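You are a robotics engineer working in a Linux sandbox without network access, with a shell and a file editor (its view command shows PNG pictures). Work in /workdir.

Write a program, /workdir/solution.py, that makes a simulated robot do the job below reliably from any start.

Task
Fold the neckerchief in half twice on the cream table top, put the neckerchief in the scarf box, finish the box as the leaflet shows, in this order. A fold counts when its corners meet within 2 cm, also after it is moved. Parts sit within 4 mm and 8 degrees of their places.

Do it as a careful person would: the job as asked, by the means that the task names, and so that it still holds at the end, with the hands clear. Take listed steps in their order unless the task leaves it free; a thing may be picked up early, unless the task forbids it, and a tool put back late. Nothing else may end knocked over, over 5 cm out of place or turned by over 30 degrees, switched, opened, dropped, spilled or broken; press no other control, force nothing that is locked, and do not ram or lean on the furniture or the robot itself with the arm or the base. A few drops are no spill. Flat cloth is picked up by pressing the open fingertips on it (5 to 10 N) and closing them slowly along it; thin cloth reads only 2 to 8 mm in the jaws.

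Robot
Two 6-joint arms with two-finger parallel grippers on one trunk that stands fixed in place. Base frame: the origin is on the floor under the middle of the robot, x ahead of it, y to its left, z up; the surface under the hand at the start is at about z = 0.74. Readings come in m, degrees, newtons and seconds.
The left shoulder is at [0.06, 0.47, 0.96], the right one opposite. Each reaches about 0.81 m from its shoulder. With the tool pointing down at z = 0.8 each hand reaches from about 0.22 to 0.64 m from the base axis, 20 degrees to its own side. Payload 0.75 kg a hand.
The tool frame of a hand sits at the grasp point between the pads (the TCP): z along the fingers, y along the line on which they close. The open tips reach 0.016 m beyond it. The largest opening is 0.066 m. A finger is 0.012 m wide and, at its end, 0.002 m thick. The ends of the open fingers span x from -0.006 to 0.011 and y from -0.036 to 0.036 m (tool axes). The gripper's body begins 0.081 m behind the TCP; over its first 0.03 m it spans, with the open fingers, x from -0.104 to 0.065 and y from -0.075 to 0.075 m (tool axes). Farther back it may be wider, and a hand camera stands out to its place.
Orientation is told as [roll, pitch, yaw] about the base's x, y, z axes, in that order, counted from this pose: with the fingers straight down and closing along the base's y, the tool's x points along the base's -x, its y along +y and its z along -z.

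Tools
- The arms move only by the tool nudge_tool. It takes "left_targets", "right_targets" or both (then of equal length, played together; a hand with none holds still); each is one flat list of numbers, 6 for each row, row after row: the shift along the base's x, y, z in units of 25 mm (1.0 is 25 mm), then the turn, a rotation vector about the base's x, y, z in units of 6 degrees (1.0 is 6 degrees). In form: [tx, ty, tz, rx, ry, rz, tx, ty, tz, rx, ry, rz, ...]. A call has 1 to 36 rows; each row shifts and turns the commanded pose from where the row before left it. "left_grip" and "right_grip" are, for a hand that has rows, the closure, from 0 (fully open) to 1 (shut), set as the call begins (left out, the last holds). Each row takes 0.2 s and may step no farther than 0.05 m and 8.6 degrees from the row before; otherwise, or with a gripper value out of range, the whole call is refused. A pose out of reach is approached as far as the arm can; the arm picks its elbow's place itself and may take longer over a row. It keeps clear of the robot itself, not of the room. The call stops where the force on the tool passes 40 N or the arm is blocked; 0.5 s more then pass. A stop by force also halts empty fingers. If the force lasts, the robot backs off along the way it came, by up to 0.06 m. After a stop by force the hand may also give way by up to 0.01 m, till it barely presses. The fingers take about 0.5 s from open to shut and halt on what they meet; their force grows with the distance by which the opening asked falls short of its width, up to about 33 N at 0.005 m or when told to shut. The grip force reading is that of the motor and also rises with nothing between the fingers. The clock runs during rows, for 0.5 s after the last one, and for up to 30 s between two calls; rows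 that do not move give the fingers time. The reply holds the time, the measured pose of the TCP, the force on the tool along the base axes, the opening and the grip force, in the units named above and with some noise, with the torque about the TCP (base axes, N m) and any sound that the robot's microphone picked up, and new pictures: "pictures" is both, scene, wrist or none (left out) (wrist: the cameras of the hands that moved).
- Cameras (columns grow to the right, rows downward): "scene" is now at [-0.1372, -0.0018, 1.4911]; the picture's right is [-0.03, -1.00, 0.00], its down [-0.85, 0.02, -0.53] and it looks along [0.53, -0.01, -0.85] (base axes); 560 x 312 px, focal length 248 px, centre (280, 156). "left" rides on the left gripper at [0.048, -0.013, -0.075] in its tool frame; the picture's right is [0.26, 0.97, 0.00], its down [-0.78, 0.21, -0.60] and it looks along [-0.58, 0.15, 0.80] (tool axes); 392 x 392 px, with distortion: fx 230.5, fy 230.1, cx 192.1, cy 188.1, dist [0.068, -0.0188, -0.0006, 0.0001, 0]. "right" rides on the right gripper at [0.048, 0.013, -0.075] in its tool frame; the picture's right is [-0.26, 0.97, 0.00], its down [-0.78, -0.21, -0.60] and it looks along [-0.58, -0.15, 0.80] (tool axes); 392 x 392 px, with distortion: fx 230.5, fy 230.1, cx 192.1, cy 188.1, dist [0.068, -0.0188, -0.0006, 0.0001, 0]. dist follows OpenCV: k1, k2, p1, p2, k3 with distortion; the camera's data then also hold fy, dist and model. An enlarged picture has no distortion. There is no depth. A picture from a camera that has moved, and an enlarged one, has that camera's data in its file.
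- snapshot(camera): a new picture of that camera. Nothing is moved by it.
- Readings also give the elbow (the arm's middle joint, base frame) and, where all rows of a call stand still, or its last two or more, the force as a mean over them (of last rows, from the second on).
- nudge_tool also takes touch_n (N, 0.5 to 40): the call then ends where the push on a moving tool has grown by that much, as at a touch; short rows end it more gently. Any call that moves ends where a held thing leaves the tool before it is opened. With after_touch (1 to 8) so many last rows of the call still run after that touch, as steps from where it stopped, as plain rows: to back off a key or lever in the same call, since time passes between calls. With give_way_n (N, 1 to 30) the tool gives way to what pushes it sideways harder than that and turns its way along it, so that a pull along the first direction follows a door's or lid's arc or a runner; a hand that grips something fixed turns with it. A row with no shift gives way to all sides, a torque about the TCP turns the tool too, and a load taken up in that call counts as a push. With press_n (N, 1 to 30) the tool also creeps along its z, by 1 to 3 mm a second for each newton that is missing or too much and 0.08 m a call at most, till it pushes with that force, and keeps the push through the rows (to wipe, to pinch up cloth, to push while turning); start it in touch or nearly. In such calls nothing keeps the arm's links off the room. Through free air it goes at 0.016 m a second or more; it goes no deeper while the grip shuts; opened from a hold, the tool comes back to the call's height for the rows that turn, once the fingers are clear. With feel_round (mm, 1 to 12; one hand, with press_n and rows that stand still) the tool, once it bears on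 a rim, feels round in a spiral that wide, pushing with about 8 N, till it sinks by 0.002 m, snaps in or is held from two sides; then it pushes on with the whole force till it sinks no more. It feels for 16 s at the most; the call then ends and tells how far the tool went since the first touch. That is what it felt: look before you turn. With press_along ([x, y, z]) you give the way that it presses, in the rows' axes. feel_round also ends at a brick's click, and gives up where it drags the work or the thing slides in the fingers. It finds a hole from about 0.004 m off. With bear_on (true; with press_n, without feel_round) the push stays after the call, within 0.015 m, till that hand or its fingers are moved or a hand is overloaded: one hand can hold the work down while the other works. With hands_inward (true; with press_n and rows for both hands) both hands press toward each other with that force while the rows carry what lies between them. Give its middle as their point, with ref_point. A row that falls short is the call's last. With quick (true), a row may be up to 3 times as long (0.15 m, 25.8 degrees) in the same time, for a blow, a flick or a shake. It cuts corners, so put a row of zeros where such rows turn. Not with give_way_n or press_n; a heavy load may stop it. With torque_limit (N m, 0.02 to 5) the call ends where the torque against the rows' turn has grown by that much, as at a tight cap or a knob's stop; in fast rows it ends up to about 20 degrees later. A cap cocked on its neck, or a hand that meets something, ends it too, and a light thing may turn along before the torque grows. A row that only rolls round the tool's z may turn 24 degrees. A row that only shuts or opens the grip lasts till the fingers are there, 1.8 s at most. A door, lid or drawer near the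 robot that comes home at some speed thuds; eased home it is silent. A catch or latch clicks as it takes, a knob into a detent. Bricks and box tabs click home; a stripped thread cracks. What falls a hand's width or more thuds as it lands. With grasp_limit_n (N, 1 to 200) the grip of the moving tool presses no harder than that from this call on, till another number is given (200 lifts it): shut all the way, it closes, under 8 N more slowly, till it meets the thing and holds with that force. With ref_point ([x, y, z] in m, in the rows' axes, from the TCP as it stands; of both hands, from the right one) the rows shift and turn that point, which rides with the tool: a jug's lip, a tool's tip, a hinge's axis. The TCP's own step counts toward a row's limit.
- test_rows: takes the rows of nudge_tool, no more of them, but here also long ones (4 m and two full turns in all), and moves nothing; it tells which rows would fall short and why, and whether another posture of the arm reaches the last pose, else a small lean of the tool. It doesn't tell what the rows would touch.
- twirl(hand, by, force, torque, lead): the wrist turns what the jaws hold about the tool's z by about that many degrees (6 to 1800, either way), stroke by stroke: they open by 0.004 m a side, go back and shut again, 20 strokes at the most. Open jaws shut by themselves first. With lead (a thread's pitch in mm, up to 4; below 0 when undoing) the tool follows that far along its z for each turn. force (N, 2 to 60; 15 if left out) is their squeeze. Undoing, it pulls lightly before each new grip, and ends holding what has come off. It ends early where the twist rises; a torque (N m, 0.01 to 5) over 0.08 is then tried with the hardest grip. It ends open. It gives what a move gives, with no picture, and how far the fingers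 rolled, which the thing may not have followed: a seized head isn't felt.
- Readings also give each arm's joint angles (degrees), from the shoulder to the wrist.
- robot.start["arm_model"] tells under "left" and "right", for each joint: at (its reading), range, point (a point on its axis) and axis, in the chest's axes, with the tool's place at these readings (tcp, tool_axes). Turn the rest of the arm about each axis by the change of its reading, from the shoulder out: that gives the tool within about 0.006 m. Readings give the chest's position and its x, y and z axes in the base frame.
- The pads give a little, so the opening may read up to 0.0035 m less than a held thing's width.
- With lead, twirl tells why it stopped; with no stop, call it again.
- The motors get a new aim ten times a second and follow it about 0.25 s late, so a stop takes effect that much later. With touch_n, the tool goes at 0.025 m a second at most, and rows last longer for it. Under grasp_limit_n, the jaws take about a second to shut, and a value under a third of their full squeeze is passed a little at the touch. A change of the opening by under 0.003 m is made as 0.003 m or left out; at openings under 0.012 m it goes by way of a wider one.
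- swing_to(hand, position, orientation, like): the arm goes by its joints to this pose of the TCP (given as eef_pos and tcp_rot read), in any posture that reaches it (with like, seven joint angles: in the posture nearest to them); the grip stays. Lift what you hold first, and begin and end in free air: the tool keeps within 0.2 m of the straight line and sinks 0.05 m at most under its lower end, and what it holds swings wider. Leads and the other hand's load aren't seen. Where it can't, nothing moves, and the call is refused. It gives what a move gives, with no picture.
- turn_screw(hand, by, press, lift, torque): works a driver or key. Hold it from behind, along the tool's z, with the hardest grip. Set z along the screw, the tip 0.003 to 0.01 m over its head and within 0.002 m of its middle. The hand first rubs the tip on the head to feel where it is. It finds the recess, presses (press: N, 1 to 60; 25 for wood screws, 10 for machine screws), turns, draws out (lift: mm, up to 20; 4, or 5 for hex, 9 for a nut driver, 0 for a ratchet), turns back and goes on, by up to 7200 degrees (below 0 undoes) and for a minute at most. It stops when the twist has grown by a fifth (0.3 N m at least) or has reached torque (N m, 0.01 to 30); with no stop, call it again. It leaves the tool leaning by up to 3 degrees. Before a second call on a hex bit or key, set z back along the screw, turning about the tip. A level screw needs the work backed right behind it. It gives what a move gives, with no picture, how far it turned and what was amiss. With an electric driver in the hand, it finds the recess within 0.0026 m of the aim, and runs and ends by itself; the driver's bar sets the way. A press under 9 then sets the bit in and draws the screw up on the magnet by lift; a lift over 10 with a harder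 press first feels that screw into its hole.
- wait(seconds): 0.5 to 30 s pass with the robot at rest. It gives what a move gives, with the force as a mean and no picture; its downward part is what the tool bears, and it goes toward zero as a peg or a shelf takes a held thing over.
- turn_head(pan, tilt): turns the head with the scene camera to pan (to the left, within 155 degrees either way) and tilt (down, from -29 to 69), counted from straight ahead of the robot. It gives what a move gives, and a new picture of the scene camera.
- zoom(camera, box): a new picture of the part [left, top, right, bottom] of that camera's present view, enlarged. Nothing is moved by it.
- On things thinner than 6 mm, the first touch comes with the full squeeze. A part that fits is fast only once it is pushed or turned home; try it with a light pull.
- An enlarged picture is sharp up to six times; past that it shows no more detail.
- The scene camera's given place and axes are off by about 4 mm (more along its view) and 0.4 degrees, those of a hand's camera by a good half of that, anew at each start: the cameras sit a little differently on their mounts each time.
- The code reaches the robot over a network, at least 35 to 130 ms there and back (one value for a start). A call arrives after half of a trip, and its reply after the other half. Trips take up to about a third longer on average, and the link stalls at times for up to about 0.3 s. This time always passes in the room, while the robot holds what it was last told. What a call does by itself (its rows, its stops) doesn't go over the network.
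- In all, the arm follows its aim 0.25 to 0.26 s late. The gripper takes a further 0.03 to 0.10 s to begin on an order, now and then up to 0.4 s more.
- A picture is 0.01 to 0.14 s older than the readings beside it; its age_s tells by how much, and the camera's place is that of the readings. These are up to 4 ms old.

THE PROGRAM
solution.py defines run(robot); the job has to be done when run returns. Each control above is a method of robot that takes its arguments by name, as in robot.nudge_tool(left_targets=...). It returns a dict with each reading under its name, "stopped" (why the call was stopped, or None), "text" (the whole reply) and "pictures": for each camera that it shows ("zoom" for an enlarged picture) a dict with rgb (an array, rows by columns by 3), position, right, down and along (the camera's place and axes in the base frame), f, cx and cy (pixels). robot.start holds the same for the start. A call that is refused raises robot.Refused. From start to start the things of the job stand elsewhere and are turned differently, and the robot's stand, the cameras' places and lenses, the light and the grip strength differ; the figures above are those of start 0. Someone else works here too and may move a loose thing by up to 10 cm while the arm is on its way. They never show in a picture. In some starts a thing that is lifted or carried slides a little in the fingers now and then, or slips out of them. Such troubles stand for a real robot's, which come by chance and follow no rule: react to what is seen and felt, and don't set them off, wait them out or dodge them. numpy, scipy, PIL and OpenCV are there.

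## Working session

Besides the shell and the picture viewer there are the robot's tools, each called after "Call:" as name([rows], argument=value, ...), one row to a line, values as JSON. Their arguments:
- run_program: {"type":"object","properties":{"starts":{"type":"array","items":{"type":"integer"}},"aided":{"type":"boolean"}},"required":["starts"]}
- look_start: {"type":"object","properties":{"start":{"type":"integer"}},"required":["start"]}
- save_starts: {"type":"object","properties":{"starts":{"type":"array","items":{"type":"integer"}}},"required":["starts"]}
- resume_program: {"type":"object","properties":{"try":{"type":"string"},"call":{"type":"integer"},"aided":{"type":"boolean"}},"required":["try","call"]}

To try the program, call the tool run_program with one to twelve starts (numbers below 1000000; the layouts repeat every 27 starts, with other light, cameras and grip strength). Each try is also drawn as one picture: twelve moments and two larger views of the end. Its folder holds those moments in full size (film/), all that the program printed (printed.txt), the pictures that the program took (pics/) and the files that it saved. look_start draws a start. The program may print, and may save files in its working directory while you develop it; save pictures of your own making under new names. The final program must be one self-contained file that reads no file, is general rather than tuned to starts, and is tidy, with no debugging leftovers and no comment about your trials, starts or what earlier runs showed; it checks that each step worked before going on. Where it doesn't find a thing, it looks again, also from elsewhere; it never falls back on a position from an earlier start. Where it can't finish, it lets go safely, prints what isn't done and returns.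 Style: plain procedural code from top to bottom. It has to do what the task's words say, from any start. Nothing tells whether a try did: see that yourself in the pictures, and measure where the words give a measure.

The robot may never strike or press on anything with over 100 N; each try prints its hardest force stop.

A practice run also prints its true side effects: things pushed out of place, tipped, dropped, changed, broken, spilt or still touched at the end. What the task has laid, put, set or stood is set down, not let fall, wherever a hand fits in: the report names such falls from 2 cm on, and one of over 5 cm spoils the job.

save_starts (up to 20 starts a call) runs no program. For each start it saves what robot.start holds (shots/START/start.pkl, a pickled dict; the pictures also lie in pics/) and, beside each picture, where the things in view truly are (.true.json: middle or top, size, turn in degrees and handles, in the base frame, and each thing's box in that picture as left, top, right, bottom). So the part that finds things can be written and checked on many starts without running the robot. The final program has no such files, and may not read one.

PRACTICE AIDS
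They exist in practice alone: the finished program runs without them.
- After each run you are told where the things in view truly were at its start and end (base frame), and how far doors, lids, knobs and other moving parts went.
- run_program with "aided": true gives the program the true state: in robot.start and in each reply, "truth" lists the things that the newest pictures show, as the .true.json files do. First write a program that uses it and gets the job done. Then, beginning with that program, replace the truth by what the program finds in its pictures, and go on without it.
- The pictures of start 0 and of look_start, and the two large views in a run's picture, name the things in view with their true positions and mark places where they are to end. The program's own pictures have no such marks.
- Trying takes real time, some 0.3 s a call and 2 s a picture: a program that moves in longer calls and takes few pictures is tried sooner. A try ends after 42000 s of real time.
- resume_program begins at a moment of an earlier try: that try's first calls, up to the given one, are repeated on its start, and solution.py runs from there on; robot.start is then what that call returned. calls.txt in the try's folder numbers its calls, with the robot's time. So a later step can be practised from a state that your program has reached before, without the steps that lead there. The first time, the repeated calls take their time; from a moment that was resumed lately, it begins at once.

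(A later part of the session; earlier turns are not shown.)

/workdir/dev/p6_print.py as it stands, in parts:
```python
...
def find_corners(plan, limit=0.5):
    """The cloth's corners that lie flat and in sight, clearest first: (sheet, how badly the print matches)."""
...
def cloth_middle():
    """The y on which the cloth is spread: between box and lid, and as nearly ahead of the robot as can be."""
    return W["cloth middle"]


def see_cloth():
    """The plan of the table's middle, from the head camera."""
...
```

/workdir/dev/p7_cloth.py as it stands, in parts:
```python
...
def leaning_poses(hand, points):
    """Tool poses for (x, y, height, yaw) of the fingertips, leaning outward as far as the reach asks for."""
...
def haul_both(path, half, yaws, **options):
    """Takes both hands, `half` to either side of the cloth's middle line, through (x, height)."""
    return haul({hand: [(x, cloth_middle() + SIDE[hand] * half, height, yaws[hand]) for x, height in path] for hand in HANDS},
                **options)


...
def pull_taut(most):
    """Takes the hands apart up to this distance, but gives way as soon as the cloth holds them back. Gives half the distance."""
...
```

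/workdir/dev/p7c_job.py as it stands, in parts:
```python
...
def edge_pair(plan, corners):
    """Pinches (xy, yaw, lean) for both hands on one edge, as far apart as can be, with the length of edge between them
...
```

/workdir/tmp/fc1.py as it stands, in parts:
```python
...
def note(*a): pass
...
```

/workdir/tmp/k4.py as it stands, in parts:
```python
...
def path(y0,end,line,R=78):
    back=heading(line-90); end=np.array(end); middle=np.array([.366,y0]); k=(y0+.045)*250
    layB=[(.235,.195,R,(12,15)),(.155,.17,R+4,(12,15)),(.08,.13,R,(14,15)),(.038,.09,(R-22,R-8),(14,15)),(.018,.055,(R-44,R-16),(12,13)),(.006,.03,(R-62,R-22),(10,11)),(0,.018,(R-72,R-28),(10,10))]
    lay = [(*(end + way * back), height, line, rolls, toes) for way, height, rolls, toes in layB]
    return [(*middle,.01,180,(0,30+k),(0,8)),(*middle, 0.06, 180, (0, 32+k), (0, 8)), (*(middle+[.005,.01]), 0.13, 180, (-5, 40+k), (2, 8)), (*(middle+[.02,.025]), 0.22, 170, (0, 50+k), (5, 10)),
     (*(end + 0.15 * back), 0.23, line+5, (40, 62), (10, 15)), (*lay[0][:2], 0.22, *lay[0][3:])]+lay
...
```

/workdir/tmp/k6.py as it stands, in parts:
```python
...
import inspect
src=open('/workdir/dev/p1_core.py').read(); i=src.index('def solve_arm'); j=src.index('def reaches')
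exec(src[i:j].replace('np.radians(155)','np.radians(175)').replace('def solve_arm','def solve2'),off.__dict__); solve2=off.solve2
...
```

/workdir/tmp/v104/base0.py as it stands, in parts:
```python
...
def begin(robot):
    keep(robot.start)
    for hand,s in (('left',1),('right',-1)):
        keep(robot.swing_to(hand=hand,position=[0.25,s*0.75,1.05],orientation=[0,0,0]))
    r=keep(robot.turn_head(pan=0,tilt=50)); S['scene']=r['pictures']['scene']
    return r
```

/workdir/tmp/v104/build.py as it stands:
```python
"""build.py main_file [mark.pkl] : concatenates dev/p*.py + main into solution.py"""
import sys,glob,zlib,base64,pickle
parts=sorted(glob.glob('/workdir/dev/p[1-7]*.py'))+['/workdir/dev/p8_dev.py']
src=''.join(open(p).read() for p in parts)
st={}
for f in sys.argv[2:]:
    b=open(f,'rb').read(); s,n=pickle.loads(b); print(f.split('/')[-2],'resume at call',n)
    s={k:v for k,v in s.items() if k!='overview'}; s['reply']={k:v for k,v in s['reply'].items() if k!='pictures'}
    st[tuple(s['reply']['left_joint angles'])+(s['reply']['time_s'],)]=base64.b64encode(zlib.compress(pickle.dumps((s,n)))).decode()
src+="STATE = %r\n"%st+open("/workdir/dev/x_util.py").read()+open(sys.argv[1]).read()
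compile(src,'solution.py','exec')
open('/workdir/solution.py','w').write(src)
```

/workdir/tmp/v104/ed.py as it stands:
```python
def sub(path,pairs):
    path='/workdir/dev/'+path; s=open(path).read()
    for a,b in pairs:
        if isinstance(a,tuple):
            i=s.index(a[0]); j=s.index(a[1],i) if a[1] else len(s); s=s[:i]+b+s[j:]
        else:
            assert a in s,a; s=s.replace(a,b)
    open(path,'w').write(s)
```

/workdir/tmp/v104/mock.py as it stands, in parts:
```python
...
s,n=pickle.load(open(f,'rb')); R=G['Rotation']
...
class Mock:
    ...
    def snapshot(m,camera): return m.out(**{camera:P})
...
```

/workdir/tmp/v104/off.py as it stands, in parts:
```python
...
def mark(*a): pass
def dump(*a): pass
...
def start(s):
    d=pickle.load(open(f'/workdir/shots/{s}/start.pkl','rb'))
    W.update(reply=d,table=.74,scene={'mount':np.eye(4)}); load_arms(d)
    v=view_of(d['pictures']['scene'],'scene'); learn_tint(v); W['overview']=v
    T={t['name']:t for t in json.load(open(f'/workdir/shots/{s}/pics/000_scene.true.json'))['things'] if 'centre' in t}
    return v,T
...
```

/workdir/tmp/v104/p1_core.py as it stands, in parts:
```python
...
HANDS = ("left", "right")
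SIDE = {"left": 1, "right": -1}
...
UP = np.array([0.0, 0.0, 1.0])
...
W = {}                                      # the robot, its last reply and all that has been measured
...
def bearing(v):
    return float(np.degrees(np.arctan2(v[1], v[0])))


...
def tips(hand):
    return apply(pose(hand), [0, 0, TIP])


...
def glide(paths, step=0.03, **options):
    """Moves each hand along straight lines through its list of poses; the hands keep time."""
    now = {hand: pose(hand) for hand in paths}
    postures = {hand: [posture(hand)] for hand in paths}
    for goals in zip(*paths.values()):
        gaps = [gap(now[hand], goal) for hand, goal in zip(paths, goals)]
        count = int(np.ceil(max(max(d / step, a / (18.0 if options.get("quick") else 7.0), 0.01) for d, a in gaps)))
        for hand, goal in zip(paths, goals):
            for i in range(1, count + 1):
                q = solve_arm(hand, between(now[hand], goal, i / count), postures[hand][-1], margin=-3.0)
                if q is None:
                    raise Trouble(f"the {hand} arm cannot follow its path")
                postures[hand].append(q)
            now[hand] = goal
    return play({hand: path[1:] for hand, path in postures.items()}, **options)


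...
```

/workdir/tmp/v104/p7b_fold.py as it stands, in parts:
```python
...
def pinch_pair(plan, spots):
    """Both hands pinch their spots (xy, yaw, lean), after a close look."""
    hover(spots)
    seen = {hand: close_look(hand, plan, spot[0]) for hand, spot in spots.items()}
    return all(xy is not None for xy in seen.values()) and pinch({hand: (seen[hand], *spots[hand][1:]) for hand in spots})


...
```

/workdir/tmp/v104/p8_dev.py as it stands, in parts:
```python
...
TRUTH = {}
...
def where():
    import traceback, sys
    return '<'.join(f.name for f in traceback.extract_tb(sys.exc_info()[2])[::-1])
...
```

View /workdir/tmp/a.png

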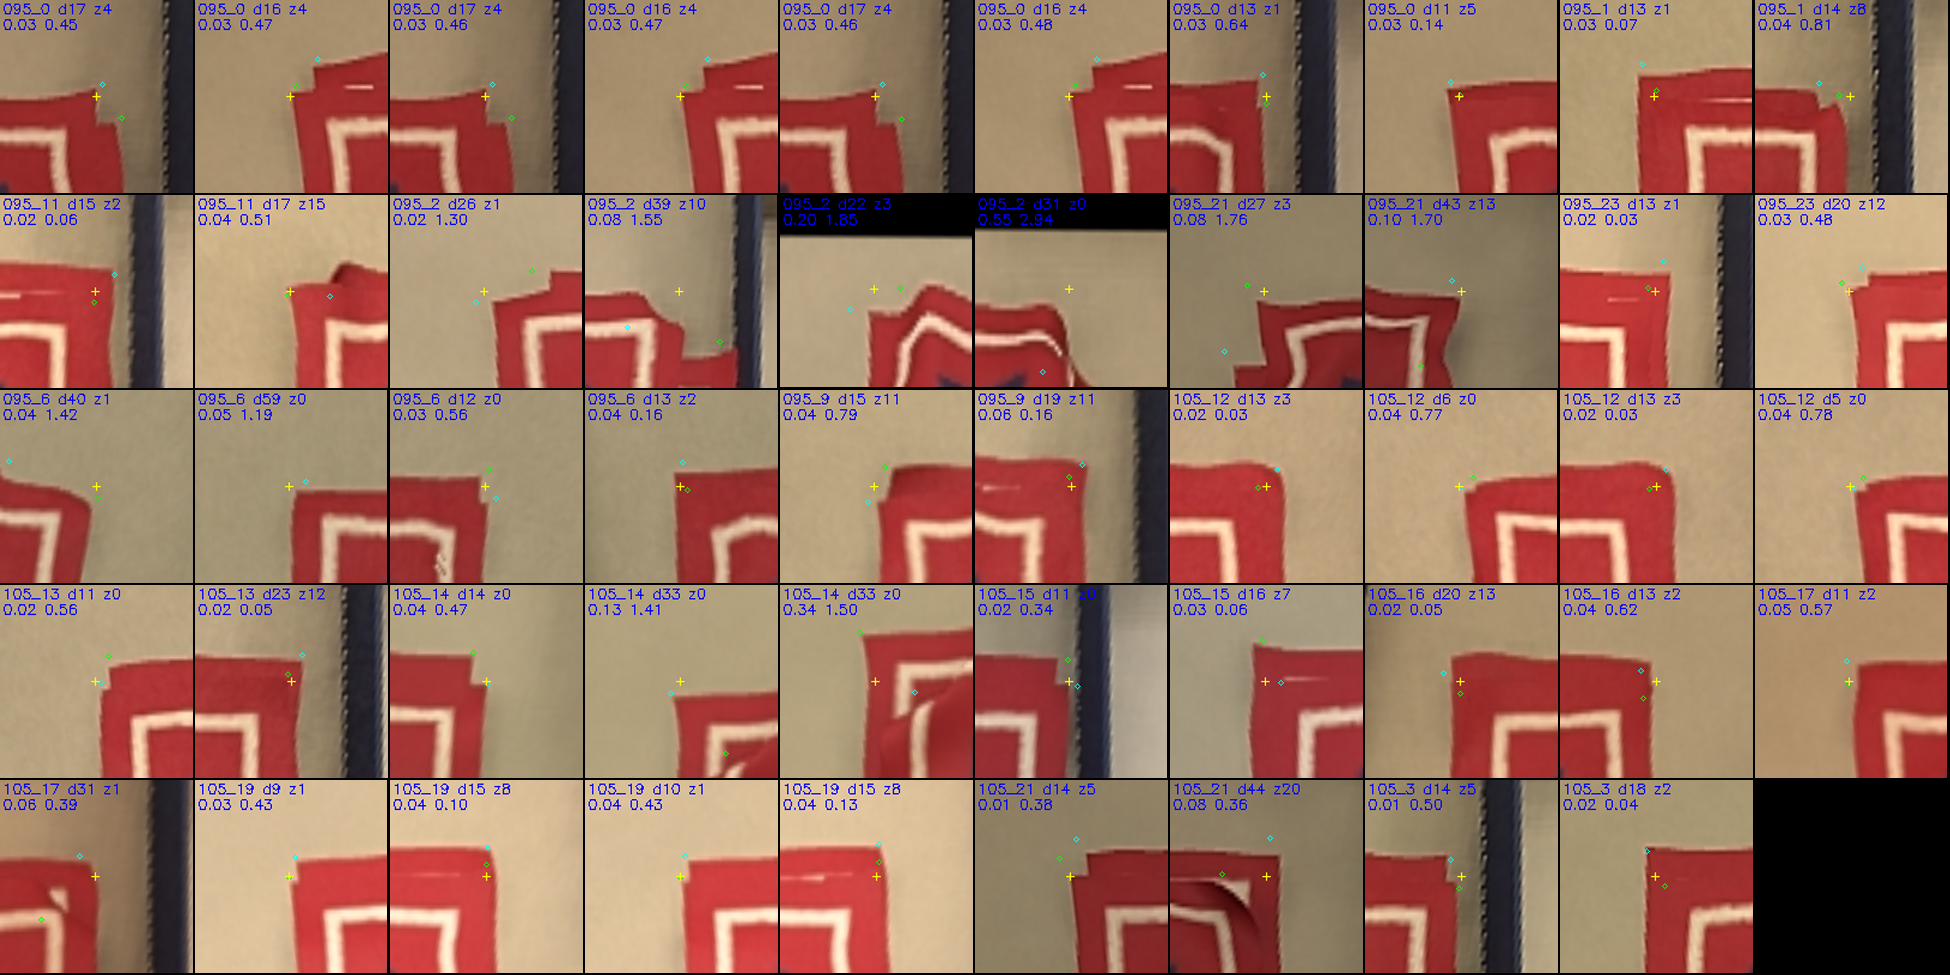

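```bash
cd /workdir && cat > tmp/chain.py <<'E'
import numpy as np
# 2D cloth strip hanging from a hand; vectorised over candidates. rows: (B,R,2) positions after each 0.2 s row
def simulate(start,rows,n=21,seg=.01625,lin=0.,quad=0.,curl=0.,kb=2e-3,om=15.,T=None,mu=.5,trace=False):
    B=len(rows); dt=.002; way=np.concatenate([start[:,None],rows],1); R=rows.shape[1]; T=T or R*.2+.8
    x=start[:,None]+np.stack([np.zeros(n+1),-seg*np.arange(n+1)],1)[None]; v=np.zeros_like(x)
    x[:,-1]=x[:,-2]+seg*np.array([-np.sin(curl),-np.cos(curl)])
    hand=start.copy(); hv=np.zeros_like(hand); rest=np.zeros(n-1); rest[-1]=-curl
    slope=np.full(B,np.nan); tt=np.full(B,np.nan); far=x[:,:,0].max(1); tr=[]
    for k in range(int(T/dt)):
        t=k*dt; s=min((np.floor(t/.1)+1)*.1/.2,R); i=min(int(s),R-1); aim=way[:,i]+(s-i)*(way[:,i+1]-way[:,i])
        hv+=dt*(om*om*(aim-hand)-2*om*hv); hand+=dt*hv
        e=np.diff(x,axis=1); a=np.arctan2(e[...,1],e[...,0]); th=(np.diff(a,axis=1)-rest+np.pi)%(2*np.pi)-np.pi
        nrm=np.stack([-e[...,1],e[...,0]],-1)/seg; F=np.zeros_like(x); m=(kb*th/seg**2/seg)[...,None]*seg
        F[:,2:]-=m*nrm[:,1:]; F[:,1:-1]+=m*(nrm[:,1:]+nrm[:,:-1]); F[:,:-2]-=m*nrm[:,:-1]
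        nn=np.concatenate([nrm[:,:1],nrm],1); vn=(v*nn).sum(-1,keepdims=True)
        v+=dt*(F+[0,-9.81]-lin*v-quad*abs(vn)*vn*nn); p=x+dt*v
        for it in range(25):
            p[:,0]=hand
            for o in(0,1):
                d=p[:,o+1::2][:,:(n+1-o)//2]-p[:,o::2][:,:(n+1-o)//2]; L=np.linalg.norm(d,axis=-1,keepdims=True); c=.5*(1-seg/L)*d
                p[:,o::2][:,:c.shape[1]]+=c; p[:,o+1::2][:,:c.shape[1]]-=c
        pen=np.maximum(-p[...,1],0); p[...,1]+=pen; dx=p[...,0]-x[...,0]; p[...,0]-=np.clip(dx,-mu*pen,mu*pen); p[:,0]=hand
        hit=np.isnan(slope)&(pen.max(1)>0); j=pen.argmax(1); e=p[:,-2]-p[:,-3]
        slope[hit]=np.degrees(np.arctan2(e[:,0],-e[:,1]))[hit]; tt[hit]=t
        v=(p-x)/dt; x=p; far=np.maximum(far,x[:,:,0].max(1))
        if trace and k%25==0: tr.append(x.copy())
    return dict(slope=slope,t=tt,far=far,len=x[:,-1,0]-x[:,0,0],x=x,tr=np.array(tr))
if __name__=='__main__':
    np.set_printoptions(precision=2,suppress=True,linewidth=200)
    C={'old':((.655,.365),[(.58,.318),(.5,.262),(.42,.2),(.345,.14),(.29,.075),(.262,.018)]),
       'f2':((.27,.375),[(.41,.375),(.55,.375),(.44,.28),(.35,.17),(.28,.06),(.262,.018)]),
       'f2h':((.27,.375),[(.41,.375),(.55,.375),(.55,.34),(.45,.24),(.36,.13),(.28,.04),(.262,.018)]),
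       'f2b':((.27,.375),[(.41,.38),(.55,.39),(.42,.32),(.35,.19),(.29,.06),(.262,.018)]),
       'f2c':((.33,.375),[(.47,.375),(.61,.375),(.5,.28),(.4,.18),(.31,.07),(.262,.018)]),
       'f3':((.22,.375),[(.34,.375),(.48,.375),(.62,.375),(.51,.28),(.41,.18),(.31,.07),(.262,.018)]),
       'f2d':((.33,.375),[(.47,.375),(.61,.375),(.55,.25),(.43,.17),(.31,.08),(.262,.018)]),
       }
    R=max(len(r) for _,r in C.values()); st=np.array([s for s,_ in C.values()]); rows=np.array([r+r[-1:]*(R-len(r)) for _,r in C.values()])
    print(list(C))
    for lin,quad in((0.3,0),(2,0),(.3,6),(5,0)):
        for curl in (0,1.):
            o=simulate(st,rows,lin=lin,quad=quad,curl=curl); print(lin,quad,curl,'slope',o['slope'].round(),'t',o['t'],'len',o['len'],'far',o['far'])
E
time python3 tmp/chain.py
```

```text
['old', 'f2', 'f2h', 'f2b', 'f2c', 'f3', 'f2d']
0.3 0 0 slope [ -0. 104.  48. 122.  92. 128. -12.] t [0.18 0.87 0.92 0.9  0.88 1.06 0.53] len [0.33 0.29 0.29 0.3  0.32 0.3  0.3 ] far [0.67 0.7  0.77 0.7  0.76 0.81 0.76]
0.3 0 1.0 slope [  9. 110.  56. 126.  98. 135.  -0.] t [0.19 0.87 0.92 0.9  0.88 1.05 0.53] len [0.34 0.3  0.29 0.3  0.32 0.29 0.3 ] far [0.67 0.7  0.77 0.7  0.76 0.81 0.77]
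2 0 0 slope [ -0. -14.  35.  90. -14.  90. -23.] t [0.19 0.56 0.85 0.86 0.56 1.04 0.54] len [0.34 0.31 0.33 0.31 0.34 0.34 0.34] far [0.67 0.64 0.7  0.65 0.7  0.75 0.67]
2 0 1.0 slope [  9.  -8.  44. 105.  -8.  99. -10.] t [0.19 0.57 0.84 0.86 0.57 1.03 0.54] len [0.34 0.31 0.33 0.31 0.34 0.34 0.31] far [0.67 0.65 0.7  0.65 0.7  0.75 0.67]
0.3 6 0 slope [ -0. -25. -19. -11. -25. -18. -28.] t [0.19 0.57 0.65 0.66 0.57 0.76 0.55] len [0.34 0.23 0.28 0.31 0.27 0.28 0.25] far [0.67 0.55 0.62 0.58 0.61 0.64 0.61]
0.3 6 1.0 slope [  9. -14.  -6.  18. -14.  -7. -13.] t [0.19 0.57 0.66 0.68 0.57 0.76 0.55] len [0.34 0.23 0.31 0.31 0.29 0.31 0.25] far [0.67 0.55 0.62 0.59 0.61 0.64 0.61]
5 0 0 slope [ -0. -29. -21. -24. -29. -20. -34.] t [0.19 0.58 0.66 0.64 0.58 0.76 0.56] len [0.34 0.2  0.28 0.26 0.24 0.28 0.22] far [0.67 0.53 0.6  0.55 0.59 0.63 0.6 ]
5 0 1.0 slope [  9. -23. -10. -12. -23. -12. -24.] t [0.19 0.59 0.66 0.65 0.59 0.77 0.57] len [0.31 0.2  0.25 0.26 0.24 0.3  0.22] far [0.67 0.53 0.6  0.56 0.59 0.63 0.6 ]
real	0m9.269s
user	0m9.036s
sys	0m0.051s
```

```bash
cd /workdir && python3 - <<'E'
import sys; sys.path.insert(0,'dev')
from ed import sub
sub('p1_core.py',[("a / (18.0 if options.get(\"quick\") else 7.0)","a / (24.0 if options.get(\"quick\") else 7.0)")])
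E
cat > dev/m_x.py <<'E'
def fling(path,half,yaws,**options):
    poses={}
    for hand in HANDS:
        keys=[np.r_[tips(hand)-UP*W['table'],yaws[hand]]]+[np.array([x,cloth_middle()+SIDE[hand]*half,h,yaws[hand]]) for x,h in path]
        poses[hand]=leaning_poses(hand,[p for a,b in zip(keys,keys[1:]) for p in np.linspace(a,b,4)[1:]])[2::3]
    t=W['reply']['time_s']; glide(poses,.149,quick=True,**options); note('fling took',W['reply']['time_s']-t,[tips(h) for h in HANDS])
def track(n):
    for k in range(n):
        r=W['robot'].snapshot(camera='scene')
        if 'neckerchief' in TRUTH: c=np.array(TRUTH['neckerchief']['own_corners']); note('T',r.get('time_s'),r['pictures']['scene'].get('age_s'),c[[0,3]][:,[0,2]].ravel(),c[[1,2]][:,[0,2]].mean(0),TRUTH['neckerchief']['centre'])
def run(robot):
    V=[]; begin(robot)
    try:
        if 'MOCK' in globals(): half,yaws=.15,{'left':0,'right':0}
        else:
            plan=see_cloth(); corners=[s for s,_ in find_corners(plan,.4)]; near=sorted(corners,key=lambda s:s[0][0])[:2]
            spots,length,inward=edge_pair(plan,near); pinch_pair(plan,spots)
            line=bearing(spots["left"][0]-spots["right"][0]); yaws={hand:180*round((yaw+90-line)/180) for hand,(_,yaw,_) in spots.items()}; note(length,line,yaws)
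            haul_both([(.36,.15),(.36,.39)],length/2-.04,yaws); half=pull_taut(length+.01)
        haul_both([(.3,.39)],half,yaws,rest=10); note('HY',half,yaws); W['hy']=half,yaws; mark('hung'); track(2)
        fling([(.44,.39),(.58,.39)],half,yaws); track(9)
        haul_both([(.64,.39)],half,yaws,rest=10); track(1)
        fling([(.5,.39),(.36,.39)],half,yaws); track(9)
    except Exception as e: note('EXC',repr(e),where())
    dump('x',V)
E
python3 dev/build.py dev/m_x.py runs/105_start21/mark_246_look.pkl; python3 dev/mock.py runs/105_start21/mark_246_look.pkl v
```

```text
105_start21 resume at call 246
MOCK 247 left rows 29 q [ 55.  13.  56.  -2. 106.  56.] step [7. 5. 7. 2. 2. 7.]
MOCK 247 right rows 29 q [ 52.   7.  65.   1. 106.  49.] step [6. 5. 7. 2. 2. 6.]
MOCK 250 left rows 2 q [34. 27. 46. -2. 63. 34.] step [13. 13. 14.  0. 27. 13.]
MOCK 250 right rows 2 q [30. 24. 49.  1. 66. 27.] step [13. 13. 14.  0. 24. 13.]
MOCK 260 left rows 13 q [31. 30. 47. -3. 46. 31.] step [ 1.  3.  6.  0. 11.  1.]
MOCK 260 right rows 13 q [28. 27. 51.  0. 49. 24.] step [ 1.  2.  5.  0. 11.  1.]
MOCK 262 left rows 2 q [49.  7. 67. -2. 85. 50.] step [11. 15. 13.  0. 20. 11.]
MOCK 262 right rows 2 q [46.  6. 67.  1. 93. 42.] step [11. 11. 10.  0. 28. 11.]
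ok
```

Call:
resume_program(try="105_start21", call=246, aided=true)

```text
start 21: the program ran to its end; ended at 477 s after 48 calls; force stops 0; side effects: neckerchief is still touched; picture: runs/108_start21/film.png
truly, at the start (base frame, m): neckerchief middle [0.412, -0.065, 0.755], its own corners [[0.407, 0.045, 0.741], [0.358, -0.07, 0.741], [0.384, -0.244, 0.741], [0.459, -0.046, 0.741]], 25% lying open; cream table top top [0.51, -0.05, 0.74], turned -90.0 degrees; scarf box top [0.435, -0.434, 0.744], turned -92.0 degrees; scarf box lid middle [0.468, 0.404, 0.766], turned -121.0 degrees; scent bottle middle [0.482, 0.057, 0.756], turned 108.0 degrees; cedar block middle [0.583, 0.143, 0.755], turned 22.0 degrees; ring case middle [0.27, 0.011, 0.755], turned 49.0 degrees; guest soap middle [0.584, -0.133, 0.754], turned 171.0 degrees; lip balm middle [0.52, -0.274, 0.754], turned -65.0 degrees; scarf box middle [0.466, -0.435, 0.76], turned -92.0 degrees
truly, at the end (base frame, m): neckerchief middle [0.372, -0.014, 0.964], its own corners [[0.342, 0.178, 0.777], [0.359, 0.124, 1.111], [0.351, -0.167, 1.107], [0.341, -0.185, 0.796]], 13% lying open; cream table top top [0.51, -0.05, 0.74], turned -90.0 degrees; scarf box top [0.435, -0.436, 0.744], turned -92.0 degrees; scarf box lid middle [0.468, 0.404, 0.766], turned -121.0 degrees; scent bottle middle [0.266, 0.311, 0.756], turned 135.0 degrees; cedar block middle [0.587, 0.553, 0.755], turned 90.0 degrees; ring case middle [0.265, -0.609, 0.755], turned -49.0 degrees; guest soap middle [0.469, -0.63, 0.754], turned 135.0 degrees; lip balm middle [0.545, -0.63, 0.754], turned -91.0 degrees
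```

```bash
cd /workdir; cut -c1-170 runs/108_start21/log.txt; tail -26 runs/108_start21/calls.txt | cut -c1-60 | tr '\n' ';'
```

```text
423 #246 resumed 246 ['stopped', 'text', 'time_s', 'left_eef_pos', 'left_tcp_rot', 'left_ft_force']
432 #249 close look left [-1.265 -0.686] 0.05
432 #249 close look right [0.397 0.902] 0.07
439 #256 down [array([0.169, 0.398, 1.986]), array([ 1.363, -0.388,  3.276])]
443 #258 pressed [array([ 0.633, -0.628,  0.665]), array([2.646, 2.737, 2.097])]
448 #259 stuck [0.0027, 0.0087]
451 #260 pinched [('left', 0.0027), ('right', 0.0023)]
452 #261 lifted [0.003, 0.0023]
452 #261 0.32799999999999996 90.09692074780273 {'left': 0, 'right': 0}
456 #262 haul [array([  6.,  -0., -14.]), array([ 5., -3., -2.])] [0.0023, 0.0023]
463 #269 taut [255.977 267.646 281.009 292.679 301.931 305.028 301.208]
467 #270 haul [array([ 2., -3., -4.]), array([ 5.,  1., -1.])] [0.0023, 0.0023]
467 #270 HY 0.15060390205049 {'left': 0, 'right': 0}
467 #270 MARK hung 270
467 #271 T None 0.041 [0.336 0.771 0.358 0.794] [0.291 1.111] [0.333, -0.02, 0.961]
467 #272 T None 0.045 [0.332 0.771 0.35  0.794] [0.291 1.111] [0.332, -0.02, 0.961]
469 #273 fling took 1.900000000000034 [array([0.574, 0.125, 1.123]), array([ 0.571, -0.173,  1.131])]
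469 #274 T None 0.054 [0.716 0.793 0.709 0.829] [0.571 1.107] [0.644, -0.024, 0.978]
469 #275 T None 0.024 [0.684 0.783 0.647 0.813] [0.572 1.107] [0.62, -0.025, 0.971]
469 #276 T None 0.042 [0.607 0.773 0.55  0.806] [0.572 1.107] [0.589, -0.024, 0.969]
469 #277 T None 0.039 [0.541 0.777 0.537 0.809] [0.572 1.107] [0.57, -0.024, 0.97]
469 #278 T None 0.036 [0.565 0.774 0.584 0.804] [0.572 1.107] [0.582, -0.024, 0.969]
469 #279 T None 0.05 [0.614 0.773 0.646 0.808] [0.572 1.107] [0.601, -0.024, 0.969]
469 #280 T None 0.044 [0.644 0.777 0.672 0.814] [0.572 1.107] [0.61, -0.024, 0.97]
469 #281 T None 0.028 [0.642 0.776 0.659 0.811] [0.572 1.107] [0.609, -0.025, 0.97]
469 #282 T None 0.022 [0.616 0.773 0.617 0.806] [0.572 1.107] [0.601, -0.025, 0.969]
474 #283 haul [array([3., 0., 0.]), array([-0.,  1., -5.])] [0.0023, 0.0023]
474 #284 T None 0.05 [0.673 0.783 0.662 0.8  ] [0.645 1.107] [0.661, -0.016, 0.972]
475 #285 fling took 1.3999999999999773 [array([0.366, 0.126, 1.131]), array([ 0.367, -0.168,  1.128])]
475 #286 T None 0.038 [0.282 0.788 0.293 0.807] [0.356 1.11 ] [0.354, -0.015, 0.966]
475 #287 T None 0.045 [0.247 0.804 0.258 0.82 ] [0.356 1.109] [0.334, -0.015, 0.972]
475 #288 T None 0.046 [0.311 0.778 0.328 0.797] [0.355 1.109] [0.35, -0.013, 0.967]
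475 #289 T None 0.05 [0.414 0.776 0.432 0.794] [0.355 1.109] [0.385, -0.014, 0.963]
475 #290 T None 0.023 [0.461 0.783 0.496 0.809] [0.355 1.109] [0.41, -0.014, 0.965]
475 #291 T None 0.041 [0.469 0.783 0.502 0.812] [0.355 1.109] [0.42, -0.015, 0.967]
475 #292 T None 0.034 [0.442 0.778 0.453 0.799] [0.355 1.109] [0.41, -0.016, 0.965]
475 #293 T None 0.051 [0.392 0.774 0.389 0.793] [0.355 1.109] [0.392, -0.016, 0.963]
475 #294 T None 0.035 [0.349 0.776 0.35  0.795] [0.355 1.109] [0.376, -0.014, 0.964]
269 463.4 s nudge_tool;270 466.7 s nudge_tool;271 466.8 s snapshot;272 467.0 s snapshot;273 468.6 s nudge_tool;274 468.8 s snapshot;275 468.9 s snapshot;276 469.1 s snapshot;277 469.4 s snapshot;278 469.6 s snapshot;279 469.7 s snapshot;280 469.9 s snapshot;281 470.1 s snapshot;282 470.2 s snapshot;283 474.0 s nudge_tool;284 474.2 s snapshot;285 475.4 s nudge_tool;286 475.6 s snapshot;287 475.8 s snapshot;288 475.9 s snapshot;289 476.1 s snapshot;290 476.3 s snapshot;291 476.4 s snapshot;292 476.6 s snapshot;293 476.7 s snapshot;294 476.9 s snapshot;
```

```bash
cd /workdir && cat > tmp/chain2.py <<'E'
import sys; sys.path.insert(0,'tmp')
from chain import *
np.set_printoptions(precision=3,suppress=True,linewidth=220)
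print('obs2',np.array([.282,.247,.311,.414,.461,.469,.442,.392,.349])*-1+.39,'dt .16'); print('obs1',np.array([.716,.684,.607,.541,.565,.614,.644,.642,.616])-.605)
st=np.array([(.3,.45)]*2); rows=np.array([[(.44,.45),(.58,.45),(.58,.45)],[(.393,.45),(.487,.45),(.58,.45)]])
for lin,quad in((.3,0),(2,0),(1,3),(.3,6),(.3,10)):
    o=simulate(st,rows,n=22,lin=lin,quad=quad,T=2.8,trace=True)
    for b in (0,1): print(lin,quad,b,(o['tr'][16+4*b::3,b,-1,0]-.58)[:12])
E
python3 tmp/chain2.py
```

```text
obs2 [ 0.108  0.143  0.079 -0.024 -0.071 -0.079 -0.052 -0.002  0.041] dt .16
obs1 [ 0.111  0.079  0.002 -0.064 -0.04   0.009  0.039  0.037  0.011]
0.3 0 0 [ 0.234  0.131 -0.067 -0.195 -0.19  -0.017  0.145  0.185  0.1   -0.084 -0.176 -0.132]
0.3 0 1 [ 0.15  -0.014 -0.133 -0.127 -0.061  0.078  0.149  0.083 -0.034 -0.103 -0.119 -0.018]
2 0 0 [ 0.161  0.099  0.    -0.079 -0.088 -0.025  0.034  0.053  0.032 -0.006 -0.032 -0.025]
2 0 1 [ 0.115  0.031 -0.043 -0.058 -0.044  0.004  0.04   0.03   0.006 -0.013 -0.024 -0.011]
1 3 0 [ 0.119  0.084  0.011 -0.05  -0.066 -0.027  0.022  0.042  0.029 -0.001 -0.028 -0.026]
1 3 1 [ 0.099  0.038 -0.026 -0.048 -0.043 -0.002  0.034  0.032  0.01  -0.012 -0.027 -0.015]
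0.3 6 0 [ 0.087  0.077  0.02  -0.031 -0.053 -0.032  0.012  0.034  0.029  0.005 -0.023 -0.027]
0.3 6 1 [ 0.085  0.044 -0.012 -0.039 -0.042 -0.01   0.027  0.032  0.014 -0.008 -0.027 -0.019]
0.3 10 0 [ 0.036  0.06   0.032 -0.005 -0.03  -0.032 -0.004  0.017  0.021  0.012 -0.007 -0.017]
0.3 10 1 [ 0.054  0.047  0.009 -0.019 -0.032 -0.019  0.009  0.021  0.016  0.002 -0.014 -0.016]
```

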